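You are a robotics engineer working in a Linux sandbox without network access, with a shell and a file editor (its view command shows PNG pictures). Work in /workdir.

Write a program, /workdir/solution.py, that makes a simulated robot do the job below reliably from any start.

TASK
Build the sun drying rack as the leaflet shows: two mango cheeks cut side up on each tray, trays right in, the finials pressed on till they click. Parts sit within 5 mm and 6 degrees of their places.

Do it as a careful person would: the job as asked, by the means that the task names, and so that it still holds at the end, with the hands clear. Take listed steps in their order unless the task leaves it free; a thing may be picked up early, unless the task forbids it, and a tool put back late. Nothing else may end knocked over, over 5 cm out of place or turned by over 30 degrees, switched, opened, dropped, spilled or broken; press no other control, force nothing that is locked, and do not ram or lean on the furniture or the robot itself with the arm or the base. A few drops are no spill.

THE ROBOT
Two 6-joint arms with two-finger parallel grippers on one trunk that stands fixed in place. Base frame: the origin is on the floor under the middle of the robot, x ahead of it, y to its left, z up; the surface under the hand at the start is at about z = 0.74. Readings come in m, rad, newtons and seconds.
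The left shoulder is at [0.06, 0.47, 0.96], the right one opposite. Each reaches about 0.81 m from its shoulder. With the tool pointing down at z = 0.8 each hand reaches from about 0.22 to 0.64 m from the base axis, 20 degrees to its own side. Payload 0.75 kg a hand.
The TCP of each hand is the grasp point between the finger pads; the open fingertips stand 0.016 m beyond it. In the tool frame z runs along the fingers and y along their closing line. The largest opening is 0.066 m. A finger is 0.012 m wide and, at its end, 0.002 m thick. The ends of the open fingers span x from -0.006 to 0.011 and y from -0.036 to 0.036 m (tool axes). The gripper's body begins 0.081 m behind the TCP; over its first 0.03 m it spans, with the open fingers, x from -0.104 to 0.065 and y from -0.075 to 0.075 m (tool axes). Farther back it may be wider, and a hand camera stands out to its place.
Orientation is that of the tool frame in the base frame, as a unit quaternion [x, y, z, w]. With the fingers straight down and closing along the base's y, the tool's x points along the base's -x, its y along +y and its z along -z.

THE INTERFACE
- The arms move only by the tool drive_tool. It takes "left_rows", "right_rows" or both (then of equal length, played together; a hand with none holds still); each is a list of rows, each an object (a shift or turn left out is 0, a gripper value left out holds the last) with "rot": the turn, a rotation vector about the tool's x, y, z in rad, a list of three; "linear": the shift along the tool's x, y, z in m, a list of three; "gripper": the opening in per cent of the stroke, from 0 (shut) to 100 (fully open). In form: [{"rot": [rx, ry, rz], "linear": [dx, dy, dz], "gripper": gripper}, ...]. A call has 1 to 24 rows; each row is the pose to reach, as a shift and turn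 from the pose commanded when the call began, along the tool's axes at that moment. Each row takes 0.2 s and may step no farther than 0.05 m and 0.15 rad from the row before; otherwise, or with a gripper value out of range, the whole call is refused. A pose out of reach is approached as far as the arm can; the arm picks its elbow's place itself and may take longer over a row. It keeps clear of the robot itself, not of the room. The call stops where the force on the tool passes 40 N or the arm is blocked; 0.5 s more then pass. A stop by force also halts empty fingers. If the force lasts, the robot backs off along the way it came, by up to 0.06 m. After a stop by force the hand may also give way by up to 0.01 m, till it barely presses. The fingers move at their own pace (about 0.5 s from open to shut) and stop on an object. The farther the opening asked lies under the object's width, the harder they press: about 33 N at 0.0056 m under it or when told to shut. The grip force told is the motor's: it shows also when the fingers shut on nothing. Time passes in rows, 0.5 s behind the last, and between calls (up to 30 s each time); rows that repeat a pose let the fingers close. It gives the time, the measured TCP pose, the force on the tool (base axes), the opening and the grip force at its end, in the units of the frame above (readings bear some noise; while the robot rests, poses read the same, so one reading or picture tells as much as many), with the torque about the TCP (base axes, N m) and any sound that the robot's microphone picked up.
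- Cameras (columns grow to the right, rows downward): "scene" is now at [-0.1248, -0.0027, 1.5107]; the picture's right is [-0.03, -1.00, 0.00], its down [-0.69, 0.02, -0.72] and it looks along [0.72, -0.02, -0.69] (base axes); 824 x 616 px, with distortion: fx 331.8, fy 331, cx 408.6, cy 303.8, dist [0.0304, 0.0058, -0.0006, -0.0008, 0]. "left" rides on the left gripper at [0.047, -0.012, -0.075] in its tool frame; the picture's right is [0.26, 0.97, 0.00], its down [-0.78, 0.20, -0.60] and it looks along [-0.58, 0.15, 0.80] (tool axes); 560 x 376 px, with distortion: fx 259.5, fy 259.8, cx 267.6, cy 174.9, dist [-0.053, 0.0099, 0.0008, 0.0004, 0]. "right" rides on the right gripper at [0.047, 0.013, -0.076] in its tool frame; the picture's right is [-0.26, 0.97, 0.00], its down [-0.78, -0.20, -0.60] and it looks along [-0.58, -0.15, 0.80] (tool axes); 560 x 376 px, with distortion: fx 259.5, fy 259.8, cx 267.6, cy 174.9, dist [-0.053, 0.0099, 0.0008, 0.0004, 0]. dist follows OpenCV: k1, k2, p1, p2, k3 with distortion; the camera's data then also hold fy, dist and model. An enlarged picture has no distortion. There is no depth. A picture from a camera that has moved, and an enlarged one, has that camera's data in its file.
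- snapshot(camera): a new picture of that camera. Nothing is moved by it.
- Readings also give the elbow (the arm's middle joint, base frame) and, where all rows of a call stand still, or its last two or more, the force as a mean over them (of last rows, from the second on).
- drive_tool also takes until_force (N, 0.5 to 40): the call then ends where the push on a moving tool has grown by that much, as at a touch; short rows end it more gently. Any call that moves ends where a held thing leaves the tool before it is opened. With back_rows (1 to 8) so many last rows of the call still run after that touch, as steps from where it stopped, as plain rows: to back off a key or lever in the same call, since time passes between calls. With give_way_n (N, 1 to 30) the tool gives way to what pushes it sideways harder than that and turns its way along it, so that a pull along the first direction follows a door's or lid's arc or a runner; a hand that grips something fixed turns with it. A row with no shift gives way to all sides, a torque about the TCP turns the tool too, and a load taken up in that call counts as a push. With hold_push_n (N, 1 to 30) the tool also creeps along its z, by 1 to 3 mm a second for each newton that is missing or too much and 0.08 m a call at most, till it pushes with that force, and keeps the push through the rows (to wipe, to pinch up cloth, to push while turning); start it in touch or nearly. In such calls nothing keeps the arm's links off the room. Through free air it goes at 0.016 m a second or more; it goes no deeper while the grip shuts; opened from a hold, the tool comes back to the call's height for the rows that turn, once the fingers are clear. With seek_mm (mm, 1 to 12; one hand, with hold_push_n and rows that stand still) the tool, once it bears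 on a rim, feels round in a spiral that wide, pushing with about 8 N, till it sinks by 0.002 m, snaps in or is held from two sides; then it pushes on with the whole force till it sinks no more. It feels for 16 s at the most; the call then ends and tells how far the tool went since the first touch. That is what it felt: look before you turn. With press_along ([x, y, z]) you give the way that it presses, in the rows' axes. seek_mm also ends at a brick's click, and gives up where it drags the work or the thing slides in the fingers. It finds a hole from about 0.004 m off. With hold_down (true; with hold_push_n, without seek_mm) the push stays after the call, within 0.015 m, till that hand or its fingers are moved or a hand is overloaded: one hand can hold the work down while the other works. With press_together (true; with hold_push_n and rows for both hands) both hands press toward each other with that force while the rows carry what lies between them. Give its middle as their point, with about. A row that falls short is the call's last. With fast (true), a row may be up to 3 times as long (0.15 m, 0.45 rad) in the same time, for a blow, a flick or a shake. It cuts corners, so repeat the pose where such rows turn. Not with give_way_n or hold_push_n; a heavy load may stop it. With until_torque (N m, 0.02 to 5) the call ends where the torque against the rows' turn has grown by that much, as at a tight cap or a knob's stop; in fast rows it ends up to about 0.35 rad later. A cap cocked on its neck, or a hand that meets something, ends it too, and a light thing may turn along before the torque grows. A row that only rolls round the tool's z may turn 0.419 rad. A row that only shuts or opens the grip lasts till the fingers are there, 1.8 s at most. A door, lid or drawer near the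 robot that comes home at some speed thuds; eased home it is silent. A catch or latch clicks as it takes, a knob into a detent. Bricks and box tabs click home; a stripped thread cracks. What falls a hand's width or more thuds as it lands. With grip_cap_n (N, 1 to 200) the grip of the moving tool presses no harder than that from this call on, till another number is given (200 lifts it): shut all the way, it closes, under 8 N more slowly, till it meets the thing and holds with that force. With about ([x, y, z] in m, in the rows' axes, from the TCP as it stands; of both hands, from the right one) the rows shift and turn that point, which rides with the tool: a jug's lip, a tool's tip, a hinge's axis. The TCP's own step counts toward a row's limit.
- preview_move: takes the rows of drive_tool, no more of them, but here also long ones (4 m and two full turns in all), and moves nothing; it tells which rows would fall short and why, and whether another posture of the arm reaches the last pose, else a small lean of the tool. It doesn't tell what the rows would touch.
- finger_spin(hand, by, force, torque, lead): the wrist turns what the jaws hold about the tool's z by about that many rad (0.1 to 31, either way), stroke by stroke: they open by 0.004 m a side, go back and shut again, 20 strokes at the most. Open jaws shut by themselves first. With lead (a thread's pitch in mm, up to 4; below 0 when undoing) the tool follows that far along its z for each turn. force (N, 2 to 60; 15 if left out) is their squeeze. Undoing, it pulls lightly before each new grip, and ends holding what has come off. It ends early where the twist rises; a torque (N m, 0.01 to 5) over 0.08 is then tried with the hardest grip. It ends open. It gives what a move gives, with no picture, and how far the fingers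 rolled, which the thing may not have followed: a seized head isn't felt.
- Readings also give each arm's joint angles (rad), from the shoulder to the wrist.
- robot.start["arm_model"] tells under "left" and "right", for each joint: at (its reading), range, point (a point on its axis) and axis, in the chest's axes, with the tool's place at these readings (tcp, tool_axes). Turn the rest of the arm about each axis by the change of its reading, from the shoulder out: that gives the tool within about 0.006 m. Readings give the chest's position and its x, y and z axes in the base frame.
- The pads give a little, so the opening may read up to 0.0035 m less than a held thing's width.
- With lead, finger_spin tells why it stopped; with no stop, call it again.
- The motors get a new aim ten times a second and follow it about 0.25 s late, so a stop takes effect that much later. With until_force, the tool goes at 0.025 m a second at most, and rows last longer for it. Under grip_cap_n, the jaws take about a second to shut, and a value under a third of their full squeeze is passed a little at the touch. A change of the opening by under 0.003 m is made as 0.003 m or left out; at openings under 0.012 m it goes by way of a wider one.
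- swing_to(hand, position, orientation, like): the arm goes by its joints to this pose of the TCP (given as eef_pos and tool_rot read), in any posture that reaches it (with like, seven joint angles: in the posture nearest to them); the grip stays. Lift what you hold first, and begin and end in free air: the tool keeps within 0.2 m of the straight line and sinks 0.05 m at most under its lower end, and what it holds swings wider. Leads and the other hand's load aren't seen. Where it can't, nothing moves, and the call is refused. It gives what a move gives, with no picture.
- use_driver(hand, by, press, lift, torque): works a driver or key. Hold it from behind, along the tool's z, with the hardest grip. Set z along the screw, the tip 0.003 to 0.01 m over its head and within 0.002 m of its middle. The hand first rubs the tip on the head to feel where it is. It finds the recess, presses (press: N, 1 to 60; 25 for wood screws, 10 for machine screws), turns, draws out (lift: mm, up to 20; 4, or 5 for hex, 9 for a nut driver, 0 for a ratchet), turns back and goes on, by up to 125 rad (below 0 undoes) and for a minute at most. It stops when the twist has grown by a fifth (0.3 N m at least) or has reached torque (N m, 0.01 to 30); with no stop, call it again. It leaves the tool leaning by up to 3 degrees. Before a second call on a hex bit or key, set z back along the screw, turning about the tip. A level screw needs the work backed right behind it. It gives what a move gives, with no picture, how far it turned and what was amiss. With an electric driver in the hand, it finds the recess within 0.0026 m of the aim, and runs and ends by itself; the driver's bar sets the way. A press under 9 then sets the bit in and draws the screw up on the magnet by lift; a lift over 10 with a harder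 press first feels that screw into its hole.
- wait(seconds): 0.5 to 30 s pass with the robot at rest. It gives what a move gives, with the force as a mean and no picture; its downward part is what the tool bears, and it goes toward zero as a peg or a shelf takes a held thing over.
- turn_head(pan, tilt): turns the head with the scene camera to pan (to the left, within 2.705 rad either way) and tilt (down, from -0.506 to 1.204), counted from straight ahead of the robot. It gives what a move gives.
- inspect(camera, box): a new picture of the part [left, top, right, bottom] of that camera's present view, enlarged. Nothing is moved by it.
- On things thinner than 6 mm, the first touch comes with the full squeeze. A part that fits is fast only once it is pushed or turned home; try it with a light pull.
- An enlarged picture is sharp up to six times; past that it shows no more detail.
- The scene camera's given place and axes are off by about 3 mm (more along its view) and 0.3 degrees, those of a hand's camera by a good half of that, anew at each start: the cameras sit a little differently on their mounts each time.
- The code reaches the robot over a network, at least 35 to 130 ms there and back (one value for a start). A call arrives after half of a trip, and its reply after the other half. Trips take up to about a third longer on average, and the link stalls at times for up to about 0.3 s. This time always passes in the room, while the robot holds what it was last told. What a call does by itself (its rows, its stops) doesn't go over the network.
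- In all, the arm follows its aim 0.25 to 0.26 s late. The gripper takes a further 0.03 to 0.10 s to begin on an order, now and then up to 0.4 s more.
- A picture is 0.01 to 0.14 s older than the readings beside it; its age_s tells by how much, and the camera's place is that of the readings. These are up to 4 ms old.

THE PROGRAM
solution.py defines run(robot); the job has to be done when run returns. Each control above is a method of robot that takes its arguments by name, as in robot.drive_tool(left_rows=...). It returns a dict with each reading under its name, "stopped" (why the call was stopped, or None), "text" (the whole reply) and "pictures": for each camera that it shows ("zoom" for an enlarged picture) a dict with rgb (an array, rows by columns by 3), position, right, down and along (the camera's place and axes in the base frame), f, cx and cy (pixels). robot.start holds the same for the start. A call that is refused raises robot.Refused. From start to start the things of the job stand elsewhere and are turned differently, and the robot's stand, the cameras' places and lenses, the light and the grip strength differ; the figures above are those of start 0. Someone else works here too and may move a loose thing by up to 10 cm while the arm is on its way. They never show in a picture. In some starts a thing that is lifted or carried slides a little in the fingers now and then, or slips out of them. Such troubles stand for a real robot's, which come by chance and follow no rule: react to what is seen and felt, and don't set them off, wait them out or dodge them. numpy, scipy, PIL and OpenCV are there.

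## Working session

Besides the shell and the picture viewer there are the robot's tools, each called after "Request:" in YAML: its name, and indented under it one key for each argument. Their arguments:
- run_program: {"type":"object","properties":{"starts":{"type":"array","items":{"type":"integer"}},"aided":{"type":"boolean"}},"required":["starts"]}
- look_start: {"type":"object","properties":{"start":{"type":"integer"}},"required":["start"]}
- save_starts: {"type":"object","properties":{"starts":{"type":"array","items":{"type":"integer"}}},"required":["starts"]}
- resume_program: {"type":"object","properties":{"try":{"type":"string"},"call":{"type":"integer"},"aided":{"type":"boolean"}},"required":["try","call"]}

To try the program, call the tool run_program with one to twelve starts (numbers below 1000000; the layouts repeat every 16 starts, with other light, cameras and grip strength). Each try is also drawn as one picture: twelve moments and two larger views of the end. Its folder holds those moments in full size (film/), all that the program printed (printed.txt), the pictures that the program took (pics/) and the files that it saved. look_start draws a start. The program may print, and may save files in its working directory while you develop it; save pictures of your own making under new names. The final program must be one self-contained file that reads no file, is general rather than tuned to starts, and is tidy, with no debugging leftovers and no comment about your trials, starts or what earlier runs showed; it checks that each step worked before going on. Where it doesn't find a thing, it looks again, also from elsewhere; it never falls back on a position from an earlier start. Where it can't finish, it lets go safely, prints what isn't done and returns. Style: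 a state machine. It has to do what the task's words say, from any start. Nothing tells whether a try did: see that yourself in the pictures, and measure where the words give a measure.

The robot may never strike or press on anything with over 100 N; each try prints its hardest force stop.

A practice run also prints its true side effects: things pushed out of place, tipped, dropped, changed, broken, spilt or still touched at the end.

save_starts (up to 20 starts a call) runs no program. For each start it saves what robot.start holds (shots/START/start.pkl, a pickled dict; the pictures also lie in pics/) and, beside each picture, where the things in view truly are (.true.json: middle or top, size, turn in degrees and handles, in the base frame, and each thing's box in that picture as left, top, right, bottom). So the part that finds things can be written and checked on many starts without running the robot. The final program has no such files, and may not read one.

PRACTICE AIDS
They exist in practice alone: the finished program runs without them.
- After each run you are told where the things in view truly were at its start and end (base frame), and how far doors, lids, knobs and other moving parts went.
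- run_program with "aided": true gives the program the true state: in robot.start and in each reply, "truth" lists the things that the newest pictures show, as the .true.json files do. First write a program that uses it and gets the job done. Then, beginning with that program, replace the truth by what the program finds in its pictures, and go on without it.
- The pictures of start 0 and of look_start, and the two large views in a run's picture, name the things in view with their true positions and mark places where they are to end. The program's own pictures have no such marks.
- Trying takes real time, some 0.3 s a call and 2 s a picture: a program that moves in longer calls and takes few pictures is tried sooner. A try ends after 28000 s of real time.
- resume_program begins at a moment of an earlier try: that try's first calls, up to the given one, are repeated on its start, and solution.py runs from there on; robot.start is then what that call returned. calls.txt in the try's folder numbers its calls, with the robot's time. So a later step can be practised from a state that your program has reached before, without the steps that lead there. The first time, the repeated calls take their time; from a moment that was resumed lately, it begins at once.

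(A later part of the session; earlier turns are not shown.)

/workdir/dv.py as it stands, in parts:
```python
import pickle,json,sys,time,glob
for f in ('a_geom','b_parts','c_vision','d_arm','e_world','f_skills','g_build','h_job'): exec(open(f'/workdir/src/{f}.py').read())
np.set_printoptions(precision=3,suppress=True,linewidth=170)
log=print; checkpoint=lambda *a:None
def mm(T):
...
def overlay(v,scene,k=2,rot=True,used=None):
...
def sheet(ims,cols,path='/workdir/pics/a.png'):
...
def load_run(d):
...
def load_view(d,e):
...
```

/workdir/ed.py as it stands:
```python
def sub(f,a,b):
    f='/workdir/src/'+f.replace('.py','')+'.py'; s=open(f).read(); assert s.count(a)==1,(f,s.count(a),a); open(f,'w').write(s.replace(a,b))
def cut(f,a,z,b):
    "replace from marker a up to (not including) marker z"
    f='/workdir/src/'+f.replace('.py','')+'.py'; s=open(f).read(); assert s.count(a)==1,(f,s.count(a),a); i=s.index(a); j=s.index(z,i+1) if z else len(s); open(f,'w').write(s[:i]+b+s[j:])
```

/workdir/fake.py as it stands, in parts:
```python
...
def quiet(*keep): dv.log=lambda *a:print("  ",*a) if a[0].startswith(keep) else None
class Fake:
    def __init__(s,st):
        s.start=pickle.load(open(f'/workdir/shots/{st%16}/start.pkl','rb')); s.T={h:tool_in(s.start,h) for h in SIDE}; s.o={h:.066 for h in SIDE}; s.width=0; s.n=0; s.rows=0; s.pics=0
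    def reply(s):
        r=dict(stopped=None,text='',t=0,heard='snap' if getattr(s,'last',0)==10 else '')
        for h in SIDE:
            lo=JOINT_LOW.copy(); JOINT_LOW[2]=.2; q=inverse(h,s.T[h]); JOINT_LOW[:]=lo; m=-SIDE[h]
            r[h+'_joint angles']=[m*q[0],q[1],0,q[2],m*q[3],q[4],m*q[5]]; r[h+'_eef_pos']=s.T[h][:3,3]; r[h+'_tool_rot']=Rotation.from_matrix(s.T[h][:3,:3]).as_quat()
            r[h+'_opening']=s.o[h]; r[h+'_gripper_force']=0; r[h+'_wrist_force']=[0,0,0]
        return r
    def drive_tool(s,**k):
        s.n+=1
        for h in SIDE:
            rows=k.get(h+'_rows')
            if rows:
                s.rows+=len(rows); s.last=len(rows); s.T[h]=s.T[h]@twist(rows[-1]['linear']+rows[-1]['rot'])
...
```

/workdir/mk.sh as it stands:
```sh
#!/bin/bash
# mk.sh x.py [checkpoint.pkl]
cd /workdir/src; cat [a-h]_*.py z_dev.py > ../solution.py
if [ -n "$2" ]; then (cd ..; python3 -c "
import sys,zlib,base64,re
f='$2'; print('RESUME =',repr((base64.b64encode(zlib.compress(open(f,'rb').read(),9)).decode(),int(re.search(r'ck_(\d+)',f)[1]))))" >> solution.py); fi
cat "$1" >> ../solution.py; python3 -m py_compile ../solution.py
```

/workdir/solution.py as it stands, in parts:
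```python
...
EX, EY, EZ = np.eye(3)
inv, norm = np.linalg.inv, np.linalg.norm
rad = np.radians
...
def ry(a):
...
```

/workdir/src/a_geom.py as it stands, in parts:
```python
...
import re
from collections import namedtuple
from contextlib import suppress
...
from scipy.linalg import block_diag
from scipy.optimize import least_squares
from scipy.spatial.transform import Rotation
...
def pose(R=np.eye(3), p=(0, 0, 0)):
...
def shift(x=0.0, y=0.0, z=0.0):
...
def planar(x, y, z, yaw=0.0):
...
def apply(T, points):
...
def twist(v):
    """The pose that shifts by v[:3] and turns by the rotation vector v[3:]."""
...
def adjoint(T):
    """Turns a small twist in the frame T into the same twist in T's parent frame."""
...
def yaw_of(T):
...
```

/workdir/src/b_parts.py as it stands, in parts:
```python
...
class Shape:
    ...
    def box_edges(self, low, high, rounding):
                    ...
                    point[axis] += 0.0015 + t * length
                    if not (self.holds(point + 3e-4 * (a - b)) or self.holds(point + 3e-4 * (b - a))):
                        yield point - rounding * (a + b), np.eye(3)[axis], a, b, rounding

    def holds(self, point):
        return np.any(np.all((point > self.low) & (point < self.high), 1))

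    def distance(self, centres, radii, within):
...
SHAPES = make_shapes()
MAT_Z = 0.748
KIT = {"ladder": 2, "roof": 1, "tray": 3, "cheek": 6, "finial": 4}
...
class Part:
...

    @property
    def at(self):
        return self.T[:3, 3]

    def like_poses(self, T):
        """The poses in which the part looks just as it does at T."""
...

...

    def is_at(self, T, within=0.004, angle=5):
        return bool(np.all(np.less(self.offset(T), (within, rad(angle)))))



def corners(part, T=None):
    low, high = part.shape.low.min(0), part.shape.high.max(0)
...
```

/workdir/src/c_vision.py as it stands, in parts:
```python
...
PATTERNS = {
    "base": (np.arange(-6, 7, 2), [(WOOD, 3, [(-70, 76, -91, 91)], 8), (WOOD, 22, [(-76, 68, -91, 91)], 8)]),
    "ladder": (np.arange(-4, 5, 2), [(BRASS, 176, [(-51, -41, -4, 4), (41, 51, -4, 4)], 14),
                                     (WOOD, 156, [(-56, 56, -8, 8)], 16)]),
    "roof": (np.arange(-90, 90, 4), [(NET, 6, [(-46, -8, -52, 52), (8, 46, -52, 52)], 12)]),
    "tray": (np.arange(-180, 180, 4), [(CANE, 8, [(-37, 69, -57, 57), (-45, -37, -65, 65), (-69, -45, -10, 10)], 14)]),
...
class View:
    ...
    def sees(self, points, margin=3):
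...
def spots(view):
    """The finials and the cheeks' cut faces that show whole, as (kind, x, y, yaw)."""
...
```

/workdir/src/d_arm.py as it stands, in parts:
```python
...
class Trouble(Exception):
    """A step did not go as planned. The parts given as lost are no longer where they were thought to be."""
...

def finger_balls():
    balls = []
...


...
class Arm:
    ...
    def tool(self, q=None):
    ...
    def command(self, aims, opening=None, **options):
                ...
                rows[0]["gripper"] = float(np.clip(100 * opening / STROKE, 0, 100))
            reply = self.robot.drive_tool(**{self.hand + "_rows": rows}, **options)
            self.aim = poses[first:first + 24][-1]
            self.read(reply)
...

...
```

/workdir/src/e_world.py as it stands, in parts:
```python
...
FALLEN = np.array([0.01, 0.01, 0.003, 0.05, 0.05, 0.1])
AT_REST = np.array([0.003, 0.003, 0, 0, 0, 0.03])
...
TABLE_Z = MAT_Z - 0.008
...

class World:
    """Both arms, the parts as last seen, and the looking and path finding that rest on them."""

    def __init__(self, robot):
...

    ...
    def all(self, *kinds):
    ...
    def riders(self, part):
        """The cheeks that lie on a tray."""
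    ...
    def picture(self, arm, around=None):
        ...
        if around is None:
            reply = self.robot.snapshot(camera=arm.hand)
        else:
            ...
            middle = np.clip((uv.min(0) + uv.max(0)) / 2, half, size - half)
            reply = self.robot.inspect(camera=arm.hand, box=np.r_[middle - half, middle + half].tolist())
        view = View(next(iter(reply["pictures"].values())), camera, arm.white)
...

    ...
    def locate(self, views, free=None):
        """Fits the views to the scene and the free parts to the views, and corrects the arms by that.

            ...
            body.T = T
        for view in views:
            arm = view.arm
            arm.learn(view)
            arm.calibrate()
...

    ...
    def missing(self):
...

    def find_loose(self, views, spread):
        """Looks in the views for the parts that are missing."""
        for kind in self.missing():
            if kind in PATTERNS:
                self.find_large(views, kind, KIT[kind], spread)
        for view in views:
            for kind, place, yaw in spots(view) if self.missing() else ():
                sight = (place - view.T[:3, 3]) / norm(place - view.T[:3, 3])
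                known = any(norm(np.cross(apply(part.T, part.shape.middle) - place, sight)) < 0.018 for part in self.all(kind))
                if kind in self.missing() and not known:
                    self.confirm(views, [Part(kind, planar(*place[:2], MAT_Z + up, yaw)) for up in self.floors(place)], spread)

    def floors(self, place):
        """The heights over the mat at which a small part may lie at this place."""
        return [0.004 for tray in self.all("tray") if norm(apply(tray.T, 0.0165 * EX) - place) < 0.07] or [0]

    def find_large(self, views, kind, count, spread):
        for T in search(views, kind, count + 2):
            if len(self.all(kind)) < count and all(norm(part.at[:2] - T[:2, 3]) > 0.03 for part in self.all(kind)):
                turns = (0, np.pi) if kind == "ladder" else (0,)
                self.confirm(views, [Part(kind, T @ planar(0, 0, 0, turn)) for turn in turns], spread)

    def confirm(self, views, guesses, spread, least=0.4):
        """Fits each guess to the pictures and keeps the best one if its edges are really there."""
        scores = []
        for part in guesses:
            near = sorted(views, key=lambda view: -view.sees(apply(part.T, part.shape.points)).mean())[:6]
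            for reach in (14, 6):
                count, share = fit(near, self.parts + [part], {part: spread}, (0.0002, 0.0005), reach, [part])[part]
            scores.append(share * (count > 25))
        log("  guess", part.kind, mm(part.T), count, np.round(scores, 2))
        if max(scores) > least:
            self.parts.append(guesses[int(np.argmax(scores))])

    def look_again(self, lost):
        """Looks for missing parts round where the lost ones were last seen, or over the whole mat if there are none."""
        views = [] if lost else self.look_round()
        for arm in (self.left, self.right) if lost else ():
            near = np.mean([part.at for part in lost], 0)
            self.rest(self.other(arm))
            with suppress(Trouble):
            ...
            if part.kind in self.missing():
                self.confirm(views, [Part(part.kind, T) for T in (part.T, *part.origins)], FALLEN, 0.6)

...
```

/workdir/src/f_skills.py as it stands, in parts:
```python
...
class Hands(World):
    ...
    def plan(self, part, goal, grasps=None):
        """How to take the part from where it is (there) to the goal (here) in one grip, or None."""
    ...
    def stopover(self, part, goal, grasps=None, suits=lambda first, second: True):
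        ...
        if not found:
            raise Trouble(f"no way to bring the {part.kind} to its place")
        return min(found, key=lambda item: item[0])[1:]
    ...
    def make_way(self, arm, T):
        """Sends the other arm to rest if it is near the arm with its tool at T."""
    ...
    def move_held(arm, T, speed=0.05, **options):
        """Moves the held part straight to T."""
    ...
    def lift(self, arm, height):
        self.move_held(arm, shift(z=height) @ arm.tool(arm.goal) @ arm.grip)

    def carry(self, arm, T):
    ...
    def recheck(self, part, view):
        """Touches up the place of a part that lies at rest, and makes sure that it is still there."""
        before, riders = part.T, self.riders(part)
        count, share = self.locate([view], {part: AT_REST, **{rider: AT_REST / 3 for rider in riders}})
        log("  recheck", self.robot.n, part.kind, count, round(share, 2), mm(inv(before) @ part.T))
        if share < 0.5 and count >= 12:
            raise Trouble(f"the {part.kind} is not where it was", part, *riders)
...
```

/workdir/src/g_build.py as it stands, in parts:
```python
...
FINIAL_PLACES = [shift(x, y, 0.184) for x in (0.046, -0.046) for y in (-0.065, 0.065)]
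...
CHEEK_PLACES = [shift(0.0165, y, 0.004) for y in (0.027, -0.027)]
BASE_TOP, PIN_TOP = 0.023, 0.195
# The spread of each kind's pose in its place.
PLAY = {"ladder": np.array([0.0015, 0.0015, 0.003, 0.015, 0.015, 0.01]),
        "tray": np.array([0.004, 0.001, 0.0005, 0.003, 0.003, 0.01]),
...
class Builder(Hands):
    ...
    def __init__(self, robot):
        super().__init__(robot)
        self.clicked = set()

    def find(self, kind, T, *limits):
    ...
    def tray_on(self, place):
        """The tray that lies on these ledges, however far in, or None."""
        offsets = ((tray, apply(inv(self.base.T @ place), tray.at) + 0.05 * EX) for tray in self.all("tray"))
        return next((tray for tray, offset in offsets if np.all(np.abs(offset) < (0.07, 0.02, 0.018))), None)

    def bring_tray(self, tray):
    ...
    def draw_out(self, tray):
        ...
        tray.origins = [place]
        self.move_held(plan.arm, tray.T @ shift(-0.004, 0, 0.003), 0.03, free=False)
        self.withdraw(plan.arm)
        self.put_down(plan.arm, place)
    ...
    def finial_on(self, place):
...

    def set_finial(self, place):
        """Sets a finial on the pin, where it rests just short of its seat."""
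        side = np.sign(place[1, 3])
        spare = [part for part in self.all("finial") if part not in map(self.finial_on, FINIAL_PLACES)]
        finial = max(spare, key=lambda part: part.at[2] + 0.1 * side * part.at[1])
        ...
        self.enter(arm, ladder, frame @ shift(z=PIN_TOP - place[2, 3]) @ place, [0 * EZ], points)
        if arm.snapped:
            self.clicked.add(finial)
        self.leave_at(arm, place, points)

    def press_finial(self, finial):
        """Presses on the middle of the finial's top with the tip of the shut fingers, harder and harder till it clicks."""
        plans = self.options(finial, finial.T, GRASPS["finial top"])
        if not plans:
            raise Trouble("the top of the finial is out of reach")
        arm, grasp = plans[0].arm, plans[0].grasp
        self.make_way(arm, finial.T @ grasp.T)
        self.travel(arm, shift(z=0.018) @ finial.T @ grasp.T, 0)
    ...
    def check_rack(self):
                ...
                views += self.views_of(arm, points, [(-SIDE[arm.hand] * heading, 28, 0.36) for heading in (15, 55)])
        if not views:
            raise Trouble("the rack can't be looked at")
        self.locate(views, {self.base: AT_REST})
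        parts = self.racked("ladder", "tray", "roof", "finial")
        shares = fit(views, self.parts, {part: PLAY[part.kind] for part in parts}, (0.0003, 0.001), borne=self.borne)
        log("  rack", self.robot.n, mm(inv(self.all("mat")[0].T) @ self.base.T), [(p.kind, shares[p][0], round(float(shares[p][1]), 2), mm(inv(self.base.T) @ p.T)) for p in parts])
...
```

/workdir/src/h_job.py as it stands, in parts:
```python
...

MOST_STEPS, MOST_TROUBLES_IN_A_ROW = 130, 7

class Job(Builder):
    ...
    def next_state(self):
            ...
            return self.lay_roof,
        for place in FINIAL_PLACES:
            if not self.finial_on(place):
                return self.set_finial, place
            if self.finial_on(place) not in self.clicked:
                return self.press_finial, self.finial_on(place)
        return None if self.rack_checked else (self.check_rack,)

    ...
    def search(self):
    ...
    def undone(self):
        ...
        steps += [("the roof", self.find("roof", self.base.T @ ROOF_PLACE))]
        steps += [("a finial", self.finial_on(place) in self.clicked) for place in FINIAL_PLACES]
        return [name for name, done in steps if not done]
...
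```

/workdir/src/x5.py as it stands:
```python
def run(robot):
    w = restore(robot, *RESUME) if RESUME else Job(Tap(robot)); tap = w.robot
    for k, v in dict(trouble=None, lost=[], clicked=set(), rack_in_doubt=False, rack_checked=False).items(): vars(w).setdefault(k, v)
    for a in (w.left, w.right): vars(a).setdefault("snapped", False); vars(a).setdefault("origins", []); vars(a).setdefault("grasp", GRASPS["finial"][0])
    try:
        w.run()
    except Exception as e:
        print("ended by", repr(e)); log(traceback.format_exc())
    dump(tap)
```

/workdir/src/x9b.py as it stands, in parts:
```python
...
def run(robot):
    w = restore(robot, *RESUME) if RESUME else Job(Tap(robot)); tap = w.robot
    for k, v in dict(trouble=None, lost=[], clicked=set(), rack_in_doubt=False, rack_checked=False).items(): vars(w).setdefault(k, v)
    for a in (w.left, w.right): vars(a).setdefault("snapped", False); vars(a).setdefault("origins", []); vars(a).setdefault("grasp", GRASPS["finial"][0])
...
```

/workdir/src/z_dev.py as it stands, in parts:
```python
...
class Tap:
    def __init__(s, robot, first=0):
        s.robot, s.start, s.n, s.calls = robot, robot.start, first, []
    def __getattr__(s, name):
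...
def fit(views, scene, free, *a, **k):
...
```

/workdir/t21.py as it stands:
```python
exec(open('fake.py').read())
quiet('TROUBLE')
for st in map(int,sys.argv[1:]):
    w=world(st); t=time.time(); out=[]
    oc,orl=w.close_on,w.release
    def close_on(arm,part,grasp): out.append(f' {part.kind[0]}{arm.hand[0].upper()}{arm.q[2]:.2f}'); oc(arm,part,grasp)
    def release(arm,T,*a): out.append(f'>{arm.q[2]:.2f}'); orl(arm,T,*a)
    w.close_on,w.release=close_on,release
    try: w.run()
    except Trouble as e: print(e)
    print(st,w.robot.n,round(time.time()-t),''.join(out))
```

```bash
cd /workdir && grep -h "recheck" runs/02[78]_start*/log.txt | python3 -c "
import sys,re,numpy as np,collections
R=collections.defaultdict(list)
for l in sys.stdin:
    t=l.replace('[',' ').replace(']',' ').replace('|',' ').split(); R[t[2]].append([float(x) for x in t[3:11]])
np.set_printoptions(precision=2,suppress=True,linewidth=200)
for k,v in R.items():
    v=np.array(v); d=np.linalg.norm(v[:,2:4],axis=1); print(k,len(v),'count',np.percentile(v[:,0],[0,5,50]),'share',np.percentile(v[:,1],[0,5,10,25,50]),'moved',np.percentile(d,[50,90,99]))
    for r,dd in zip(v,d):
        if r[1]<.72 or dd>4: print('    ',int(r[0]),r[1],round(dd,1),r[7])
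"; grep -h TROUBLE runs/02[78]_start*/log.txt | cut -d' ' -f3- | cut -c1-70 | sort | uniq -c | sort -rn
```

```text
ladder 39 count [54. 55. 75.] share [0.07 0.27 0.36 0.73 0.83] moved [0.58 1.25 3.38]
     55 0.38 4.4 0.8
     72 0.27 1.2 0.1
     108 0.53 0.7 1.0
     88 0.42 0.8 1.1
     72 0.27 1.0 -0.1
     70 0.07 0.8 -0.2
     72 0.26 0.9 0.3
     90 0.64 0.6 0.2
     73 0.67 0.7 0.0
cheek 154 count [48. 54. 55.] share [0.   0.74 0.78 0.82 0.95] moved [0.61 1.47 2.02]
     55 0.0 0.0 0.0
     55 0.7 0.2 -0.3
     54 0.0 0.0 0.0
     55 0.7 0.2 -0.5
     55 0.0 0.0 -0.0
     52 0.96 6.7 23.4
finial 79 count [13.  15.9 25. ] share [0.   0.71 0.77 0.85 0.96] moved [0.76 2.56 3.66]
     19 0.63 1.9 0.0
     25 0.71 0.7 -3.7
     23 0.7 1.1 -0.0
     30 0.7 1.6 -0.0
     25 0.0 0.0 -0.0
tray 231 count [19. 39. 64.] share [0.05 0.81 0.83 0.89 0.93] moved [0.67 1.46 3.31]
     49 0.65 0.1 -0.0
     60 0.05 3.1 -0.0
     85 0.54 17.3 0.6
     71 0.89 4.4 -0.1
     66 0.71 3.4 1.1
roof 9 count [51.  51.4 62. ] share [0.63 0.65 0.66 0.75 0.89] moved [0.58 1.61 1.62]
     77 0.67 0.5 -0.4
     85 0.63 0.5 0.1
     10 the finial did not click
      6 the ladder is not where it was
      3 the cheek is not where it was
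      2 no way to bring the cheek to its place
      1 the tray slipped out of the fingers
      1 the tray is not where it was
      1 the left arm was stopped: stopped in row 8 (left hand): the force on t
      1 the left arm was stopped: stopped in row 7 (left hand): the force on t
      1 the ladder slipped out of the fingers
      1 the finial is not where it was
      1 the fingers missed the tray
      1 the fingers missed the ladder
      1 no clear way for the right arm
```

```bash
cd /workdir && grep -n "cycle\|self.turns" src/*.py | head; grep -n -B3 -A22 "85 0.54" runs/028_start25/log.txt | cut -c1-170; grep -n -A30 "slipped" runs/028_start30/log.txt | cut -c1-170 | head -60
```

```text
src/a_geom.py:6:from itertools import cycle
src/e_world.py:40:        self.turns = cycle((0, 14, -14))
src/e_world.py:251:        views, turn = [], next(self.turns)
62-== checkpoint 122 slide_in t 227.3 355
63-pick tray left grasp [-63.3 0.0 21.0 | 0.0 140.0 0.0]
64-   fits [(81, 0.35), (85, 0.54)]
65:  recheck 124 tray 85 0.54 [-14.0 10.1 0.0 | 0.0 -0.0 0.6]
66-  at grasp [-0.2 -1.2 -1.1 | 0.0 -0.2 0.1]
67-  closed 0.0029 25.4 [-1.2 -0.4 -0.5 | 0.0 -0.4 0.1]
68-TROUBLE 130 the fingers missed the tray
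69-== checkpoint 130 recover t 238.5 370
70-== checkpoint 131 search t 240.4 373
71-  guess tray [510.7 177.0 748.5 | 0.2 0.1 0.5] 443 [0.98]
72-== checkpoint 142 slide_in t 265.0 389
73-pick tray left grasp [-63.3 0.0 21.0 | 0.0 140.0 0.0]
74-  recheck 145 tray 78 0.9 [-1.0 0.4 -0.0 | -0.0 0.0 0.2]
75-  at grasp [0.1 -0.6 -0.1 | 0.1 0.1 0.2]
76-  closed 0.019 26.4 [-0.2 -0.7 0.5 | 0.1 0.0 -0.2]
77-  measure 156 184 0.95 moved [1.1 -0.9 -2.5 | -0.4 3.2 0.4] bias [0.9 1.1 1.0 | -0.0 -0.1 0.2] base [-0.3 0.8 0.0 | 0.0 -0.0 -0.0]
78-  measure 159 109 0.95 moved [-0.1 0.2 0.2 | 0.0 0.0 -0.0] bias [0.7 0.6 1.3 | 0.1 -0.1 0.1]
79-  align [0.7 0.3 0.0 | 0.1 -0.3 -0.1] ['[-0.3 65.2 10.4 | 0.3 0.0 -0.3]', '[-0.5 -64.9 10.5 | 0.3 0.3 -180.0]']
80-  measure 162 114 0.97 moved [0.1 0.1 0.0 | 0.1 -0.1 0.0] bias [0.6 0.4 1.1 | 0.0 -0.1 0.1]
81-  in -0.075 [-74.3 0.9 2.9 | 0.1 -0.4 0.1] [-5.6, 11.1, 2.7]
82-   fits [(89, 0.84), (90, 0.82)]
83-  measure 165 89 0.84 moved [-0.4 0.6 -0.3 | -0.0 -0.2 0.3] bias [-0.2 0.1 1.0 | 0.2 0.0 0.3]
84-  in -0.012 [-13.3 0.2 0.3 | -0.1 -0.1 0.1] [-7.6, 13.4, 1.8]
85-  measure 168 86 0.89 moved [-0.2 -0.1 -0.2 | 0.1 -0.1 -0.1] bias [-0.5 0.0 0.6 | 0.0 0.2 0.1]
86-  in 0 [-0.9 -0.8 -0.0 | -0.1 -0.3 -0.1] [-7.9, 11.5, 3.2]
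87-   fits [(138, 0.81), (137, 0.81)]
100:TROUBLE 194 the tray slipped out of the fingers
101-== checkpoint 194 recover t 284.7 413
102-== checkpoint 195 search t 286.3 414
103-  guess tray [435.7 -74.6 762.7 | 2.2 -10.6 -0.4] 371 [0.54]
104-== checkpoint 205 bring_tray t 303.3 428
105-pick tray right grasp [-59.3 0.0 21.7 | 0.0 160.0 0.0]
106-   fits [(66, 0.71), (66, 0.72)]
107-  recheck 207 tray 66 0.71 [3.3 0.8 -0.0 | -0.0 -0.0 1.1]
108-  at grasp [-0.4 1.1 -1.4 | -0.1 -0.3 0.1]
109-  closed 0.0192 32.5 [-0.7 1.4 -1.4 | -0.1 -0.4 0.2]
110-  bare 213 3984 2254 0
111-TROUBLE 215 no clear way for the right arm
112-== checkpoint 215 recover t 322.8 1112
113-== checkpoint 216 put_back t 327.1 1122
114-  bare 218 4016 276 0
115-   fits [(25, 0.68), (22, 0.95)]
116-  measure 222 22 0.95 moved [-1.2 0.5 5.3 | 0.6 -5.8 0.1] bias [0.2 -0.3 -0.5 | 0.4 0.1 -0.1]
117-  lowered [-0.4 0.7 -0.2 | -0.0 0.2 0.1] [-4.0, -4.2, 3.5]
118-  recheck 228 tray 59 0.93 [0.2 0.4 0.0 | -0.0 -0.0 -0.1]
119-  put [-0.2 1.2 0.0 | -0.0 -0.0 0.0]
120-== checkpoint 228 bring_tray t 352.0 1147
121-pick tray right grasp [-58.3 0.0 21.7 | 0.0 165.0 0.0]
122-  recheck 230 tray 62 0.92 [0.0 -0.0 0.0 | -0.0 -0.0 -0.0]
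123-  at grasp [-1.6 -0.0 -0.6 | 0.2 -0.1 -0.2]
124-  closed 0.0188 33.1 [-2.4 0.5 0.1 | 0.0 -0.4 0.0]
125-  bare 236 3984 449 0
126-  measure 239 22 0.97 moved [-0.4 0.6 0.6 | -0.2 -1.0 0.6] bias [-0.9 -0.1 0.1 | 0.0 -0.1 -0.0]
127-  lowered [0.7 -0.4 -0.9 | 0.0 0.2 -0.2] [-1.5, -4.2, 5.1]
128-  recheck 245 tray 59 0.93 [-0.1 -0.6 0.0 | -0.0 -0.0 -0.8]
129-  put [0.6 -0.9 0.0 | -0.0 -0.0 -1.0]
130-== checkpoint 245 lay_cheek t 380.4 1183
```

```bash
cd /workdir && cat > e2.py <<'E'
from ed import *
sub('a_geom','from scipy.optimize import least_squares','from scipy.optimize import least_squares, linprog')
sub('b_parts','''                    if not (self.holds(point + 3e-4 * (a - b)) or self.holds(point + 3e-4 * (b - a))):''','''                    if not self.holds(point + 3e-4 * np.array([a - b, b - a])).any():''')
sub('b_parts','''    def holds(self, point):
        return np.any(np.all((point > self.low) & (point < self.high), 1))
''','''    def holds(self, points):
        return ((points[..., None, :] > self.low) & (points[..., None, :] < self.high)).all(-1).any(-1)

    def skin(self):
        """Points all over the solid's boxes."""
        grid = np.stack(np.meshgrid(*[np.linspace(0, 1, 5)] * 3), -1).reshape(-1, 1, 3)
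        return (self.low + grid * (self.high - self.low)).reshape(-1, 3)
''')
sub('b_parts','''    def like_poses(self, T):''','''    @property
    def middle(self):
        return apply(self.T, self.shape.middle)

    def like_poses(self, T):''')
sub('b_parts','within, rad(angle)))))\n\n\n\n','within, rad(angle)))))\n\n\n')
cut('e_world','    def find_loose(self','    def look_again','''    def find_loose(self, views, spread):
        """Looks in the views for the parts that are missing."""
        for kind in self.missing():
            if kind in PATTERNS:
                self.find_large(views, kind, KIT[kind], spread)
        for view in views:
            for kind, place, yaw in spots(view) if self.missing() else ():
                sight = (place - view.T[:3, 3]) / norm(place - view.T[:3, 3])
                known = any(norm(np.cross(part.middle - place, sight)) < 0.018 for part in self.all(kind))
                if kind in self.missing() and not known and place[0] < self.base.at[0] + 0.11:
                    self.confirm(views, kind, self.small_poses(kind, place, sight, yaw), spread)

    def small_poses(self, kind, place, sight, yaw):
        """The poses that a small part may have if it shows at place on this sight line, in groups, the usual ones first."""
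        yield [self.resting(kind, planar(*place, yaw))]
        if kind == "finial":
            lying = [planar(*place, turn) @ pose(ry(np.pi / 2)) @ shift(z=-0.01) for turn in rad(np.arange(0, 360, 45))]
            yield [self.resting(kind, T) for T in lying]
        yield [self.resting(kind, planar(*(place + sight * up / sight[2]), yaw)) for up in (0.012, 0.024)]

    def resting(self, kind, T):
        """The pose that a part takes when it is let down from T onto the low things under it."""
        middle, points = apply(T, SHAPES[kind].middle), apply(T, SHAPES[kind].skin())
        heights = TABLE_Z + np.arange(0.0005, 0.04, 0.001)
        columns = points[:, None] * [1, 1, 0] + heights[:, None] * EZ
        solid = sum((part.shape.holds(apply(inv(part.T), columns)) for part in self.parts
                     if norm(part.middle - middle) < part.shape.reach + SHAPES[kind].reach), 0 * columns[..., 0])
        floor = np.where(solid, heights + 0.0005, TABLE_Z if self.base else MAT_Z).max(1)
        a, b, up = linprog(EZ, -np.c_[(points - middle)[:, :2], np.ones(len(points))], points[:, 2] - floor,
                           bounds=[(-0.5, 0.5), (-0.5, 0.5), (None, None)]).x
        return shift(*middle + up * EZ) @ twist([0, 0, 0, np.arctan(b), -np.arctan(a), 0]) @ shift(*-middle) @ T

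    def find_large(self, views, kind, count, spread):
        for T in search(views, kind, count + 2):
            if len(self.all(kind)) < count and all(norm(part.at[:2] - T[:2, 3]) > 0.03 for part in self.all(kind)):
                if kind == "ladder":
                    self.confirm(views, kind, [[T, T @ planar(0, 0, 0, np.pi)]], spread)
                else:
                    self.confirm(views, kind, [[T], [self.resting(kind, T)]][:1 + (spread is FALLEN)], spread)

    def confirm(self, views, kind, groups, spread):
        """Fits the guessed poses to the pictures, group by group, and keeps the best one if its edges are really there."""
        best, most = None, 0.58
        for group in groups:
            for part in (Part(kind, T) for T in group):
                near = sorted(views, key=lambda view: -view.sees(apply(part.T, part.shape.points)).mean())[:6]
                for reach in (14, 8, 4):
                    free = {part: upright(part, spread)}
                    count, share = fit(near, self.parts + [part], free, (0.0002, 0.0005), reach, [part])[part]
                log("  guess", part.kind, mm(part.T), count, np.round(share, 2))
                if count > 25 and share > most:
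                    best, most = part, share
            if most > 0.88:
                break
        self.parts += [best] if best else []

''')
sub('e_world','''                self.confirm(views, [Part(part.kind, T) for T in (part.T, *part.origins)], FALLEN, 0.6)''','''                self.confirm(views, part.kind, [[T] for T in (part.T, *part.origins)], FALLEN)''')
sub('e_world','''        for view in views:
            self.locate([view])
        self.find_loose''','''        if not views:
            raise Trouble("no hand gets to look")
        for view in views:
            self.locate([view])
        self.find_loose''')
sub('e_world','''

class World:''','''

def upright(part, spread):
    """A spread that is given along the base frame's axes, in those of the part."""
    return adjoint(pose(part.T[:3, :3].T)) * spread


class World:''')
sub('f_skills','''        before, riders = part.T, self.riders(part)
        count, share = self.locate([view], {part: AT_REST, **{rider: AT_REST / 3 for rider in riders}})''','''        before, riders = part.T, self.riders(part)
        count, share = self.locate([view], {part: upright(part, AT_REST), **{rider: AT_REST / 3 for rider in riders}})''')
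sub('f_skills','''        if share < 0.5 and count >= 12:''','''        if share < (0.5 if part.is_at(before, 0.005, 10) else 0.75) and count >= 12:''')
sub('f_skills','''            raise Trouble(f"no way to bring the {part.kind} to its place")''','''            raise Trouble(f"no way to bring the {part.kind} to its place", part)''')
# finials: by place
sub('g_build','''        self.clicked = set()
''','''        self.clicked, self.presses = set(), Counter()
''')
sub('a_geom','from collections import namedtuple','from collections import Counter, namedtuple')
sub('g_build','''    def set_finial(self, place):
        """Sets a finial on the pin, where it rests just short of its seat."""
        side = np.sign(place[1, 3])
''','''    def set_finial(self, pin):
        """Sets a finial on the pin, where it rests just short of its seat."""
        place = FINIAL_PLACES[pin]
        side = np.sign(place[1, 3])
''')
sub('g_build','''        if arm.snapped:
            self.clicked.add(finial)
        self.leave_at''','''        self.clicked = self.clicked | {pin} if arm.snapped else self.clicked - {pin}
        self.leave_at''')
sub('g_build','''    def press_finial(self, finial):
        """Presses on the middle of the finial's top with the tip of the shut fingers, harder and harder till it clicks."""
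''','''    def press_finial(self, pin):
        """Presses on the middle of the finial's top with the tip of the shut fingers, harder and harder till it clicks."""
        finial = self.finial_on(FINIAL_PLACES[pin])
        self.presses[pin] += 1
''')
sub('g_build','''        arm, grasp = plans[0].arm, plans[0].grasp
        self.make_way(arm, finial.T''','''        _, arm, grasp, _, _ = plans[2 * (self.presses[pin] - 1) % len(plans)]
        self.make_way(arm, finial.T''')
sub('g_build','''        self.clicked.add(finial)
        self.back_off''','''        self.clicked.add(pin)
        self.back_off''')
sub('h_job','''        for place in FINIAL_PLACES:
            if not self.finial_on(place):
                return self.set_finial, place
            if self.finial_on(place) not in self.clicked:
                return self.press_finial, self.finial_on(place)
''','''        for pin, place in enumerate(FINIAL_PLACES):
            if not self.finial_on(place):
                return self.set_finial, pin
            if pin not in self.clicked and self.presses[pin] < MOST_PRESSES:
                return self.press_finial, pin
''')
sub('h_job','MOST_STEPS, MOST_TROUBLES_IN_A_ROW = 130, 7','MOST_STEPS, MOST_TROUBLES_IN_A_ROW, MOST_PRESSES = 130, 7, 5')
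sub('h_job','''[("a finial", self.finial_on(place) in self.clicked) for place in FINIAL_PLACES]''','''[("a finial", self.finial_on(place) and pin in self.clicked) for pin, place in enumerate(FINIAL_PLACES)]''')
sub('d_arm','''            reply = self.robot.drive_tool(**{self.hand + "_rows": rows}, **options)
''','''            reply = ask(self.robot, "drive_tool", **{self.hand + "_rows": rows}, **options)
''')
sub('d_arm','''def finger_balls():''','''def ask(robot, control, **arguments):
    try:
        return getattr(robot, control)(**arguments)
    except robot.Refused as refusal:
        raise Trouble(f"{control} was refused: {refusal}") from refusal


def finger_balls():''')
sub('e_world','self.robot.snapshot(camera=arm.hand)','ask(self.robot, "snapshot", camera=arm.hand)')
sub('e_world','self.robot.inspect(camera=arm.hand, box','ask(self.robot, "inspect", camera=arm.hand, box')
sub('z_dev','s.robot, s.start, s.n, s.calls = robot, robot.start, first, []','s.robot, s.start, s.n, s.calls, s.Refused = robot, robot.start, first, [], robot.Refused')
sub('e_world','''        self.turns = cycle((0, 14, -14))
''','''        self.rounds = 0
''')
sub('e_world','''        views, turn = [], next(self.turns)
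''','''        views, turn = [], (0, 14, -14)[self.rounds % 3]
        self.rounds += 1
''')
sub('a_geom','from itertools import cycle\n','')
sub('x5','dict(trouble=None,','dict(rounds=1, presses=Counter(), trouble=None,')
E
python3 e2.py && sed -i 's/^class Fake:/class Fake:\n    Refused=KeyError/' fake.py && cat > t29.py <<'E'
from dv import *
import dv
# offline re-find on the pictures of a run: t29.py run first last kind [index]
d,a,b,kind=sys.argv[1],int(sys.argv[2]),int(sys.argv[3]),sys.argv[4]
V,C=load_run(d); views=[load_view(d,e) for e in V if a<=e['n']<=b]; entries=[e for e in V if a<=e['n']<=b]
for v,e in zip(views,entries): v.entry=e
w=World.__new__(World); w.parts=[p for p in views[0].scene]; w.base=w.all('base')[0]
print(len(views),w.missing()); t=time.time()
n=len(w.parts); w.find_loose(views,FALLEN); print(time.time()-t,w.missing())
sheet([overlay(v,w.parts,1.5) for v in views[:4]],2)
E
python3 t29.py 028_start30 196 205 tray
```

```text
4 []
2.5033950805664062e-05 []
```

View /workdir/pics/a.png

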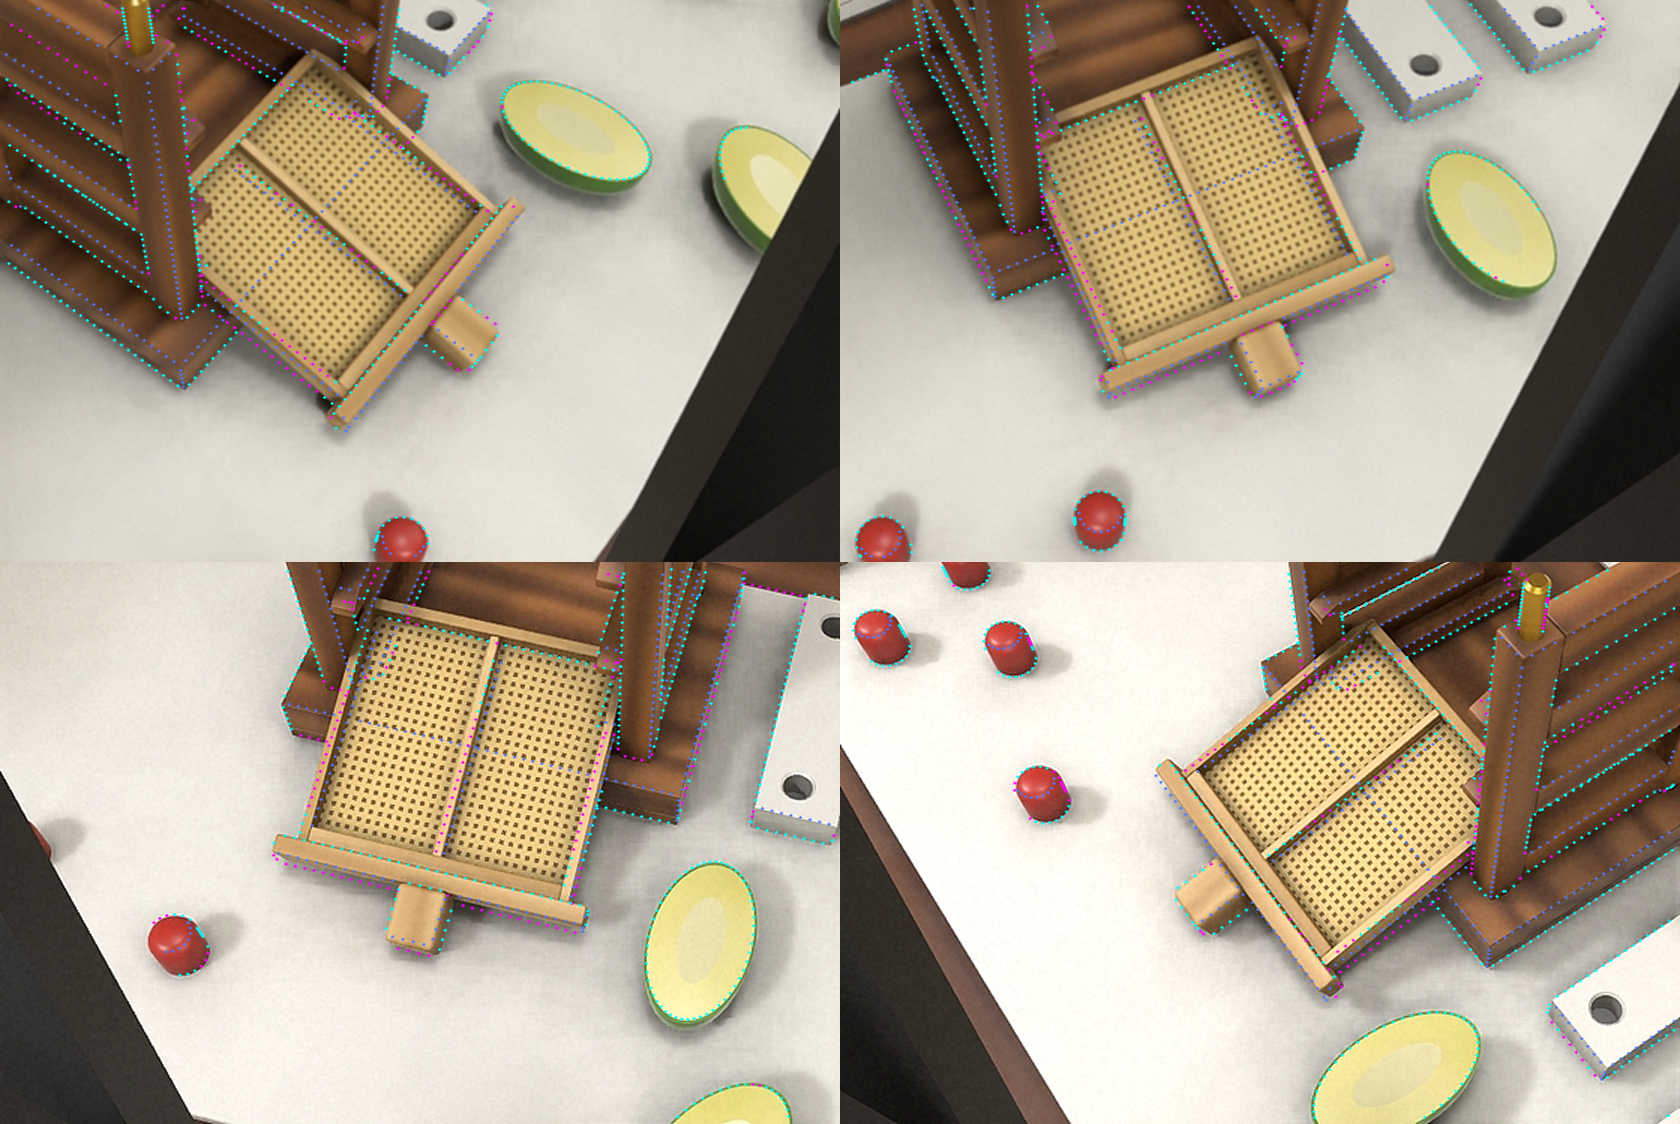

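```bash
cd /workdir && sed -i 's/w.parts=\[p for p in views\[0\].scene\]/w.parts=[p for p in views[0].scene][:-1]/' t29.py && python3 t29.py 028_start30 196 205 tray
```

```text
4 ['tray']
  guess tray [436.6 -75.  765.9   3.  -15.1  -1.1] 452 0.52
  guess tray [435.6 -75.4 771.4  -0.4 -19.4  -1.4] 452 0.93
1.309842824935913 []
```

```bash
cd /workdir && cat > e3.py <<'E'
from ed import *
sub('g_build','''        """The tray that lies on these ledges, however far in, or None."""
        offsets = ((tray, apply(inv(self.base.T @ place), tray.at) + 0.05 * EX) for tray in self.all("tray"))
        return next((tray for tray, offset in offsets if np.all(np.abs(offset) < (0.07, 0.02, 0.018))), None)
''','''        """The tray whose far end lies on these ledges, however far in, or None."""
        offsets = ((tray, apply(inv(self.base.T @ place) @ tray.T, TRAY_END) - 0.02 * EX) for tray in self.all("tray"))
        return next((tray for tray, offset in offsets if np.all(np.abs(offset) < (0.065, 0.025, 0.02))), None)
''')
sub('g_build','''BASE_TOP, PIN_TOP = 0.023, 0.195
''','''BASE_TOP, PIN_TOP = 0.023, 0.195
TRAY_END = 0.0695 * EX
''')
sub('g_build','''        self.move_held(plan.arm, tray.T @ shift(-0.004, 0, 0.003), 0.03, free=False)
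''','''        level = planar(*apply(tray.T, TRAY_END), yaw_of(tray.T)) @ shift(*-TRAY_END)
        self.move_held(plan.arm, level @ shift(-0.004, 0, 0.003), 0.03, free=False)
''')
sub('f_skills','''        self.move_held(arm, shift(z=height) @ arm.tool(arm.goal) @ arm.grip)
''','''        self.move_held(arm, shift(z=height) @ arm.tool(arm.goal) @ arm.grip)
''')
E
python3 e3.py && ./mk.sh x5.py && time python3 t21.py 0 4 5
```

```text
The rack is built.
0 371 24  lR1.78>0.88 lR0.99 lR1.52>0.93 cR1.23>1.32 fL1.33>1.45 fL1.16>1.21 tL1.70>0.86 tR0.87>1.43 cR1.32>1.01 cR1.66>0.81 tR1.43>0.87 tL2.58>0.74 tR0.93>1.46 cR1.74>1.08 cR1.97>0.81 tR1.46>0.93 tL2.15>0.88 tR0.86>1.46 cR2.16>1.08 cR1.73>0.81 tR1.46>0.86 rR1.09>1.31 rR2.08>0.84 fR0.96>0.94 fL2.17>0.90 fR1.05>1.21 fL2.18>0.89
The rack is built.
4 360 22  lR1.94>1.21 lR1.23 lR1.68>0.93 cR1.71>1.56 tL1.41>0.92 tR1.70>1.25 tR1.25>1.70 cR1.70>1.48 cR2.08>1.22 tR1.70>1.25 tL2.43>0.92 tR1.70>1.21 tR1.21>1.70 cR2.05>1.48 cR2.32>1.22 tR1.70>1.21 tL2.25>0.71 tR1.14>1.70 cR2.07>1.53 cR2.52>1.27 tR1.70>1.14 rR1.31>0.88 fR1.06>1.04 fL2.24>0.90 fR1.02>1.59 fR0.97>1.07
The rack is built.
5 419 36  lR1.65>0.93 lR0.88 lR1.34>0.91 fL0.85>1.12 tL1.32>0.87 tR1.43>1.50 tR1.55>0.91 tR0.92>1.55 cR1.72>1.03 cR1.51>0.88 tR1.55>0.91 tL2.33>0.84 tR1.11>1.50 tR1.55>0.87 tR0.87>1.55 cR1.63>1.03 cR1.91>0.88 tR1.55>0.87 tL1.76>0.84 tR1.11>1.50 tR1.59>0.92 tR0.92>1.59 cR2.13>1.11 cR1.72>0.88 tR1.59>0.92 rR0.87>1.68 rR2.21>0.89 fR1.20>0.90 fL2.17>0.85 fL0.98>0.76 fR0.90>1.35 fL1.90>0.91
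real	1m21.894s
user	1m21.879s
sys	0m0.168s
```

```bash
cd /workdir && ./mk.sh x5.py && grep -c "" solution.py
```

```text
2022
```

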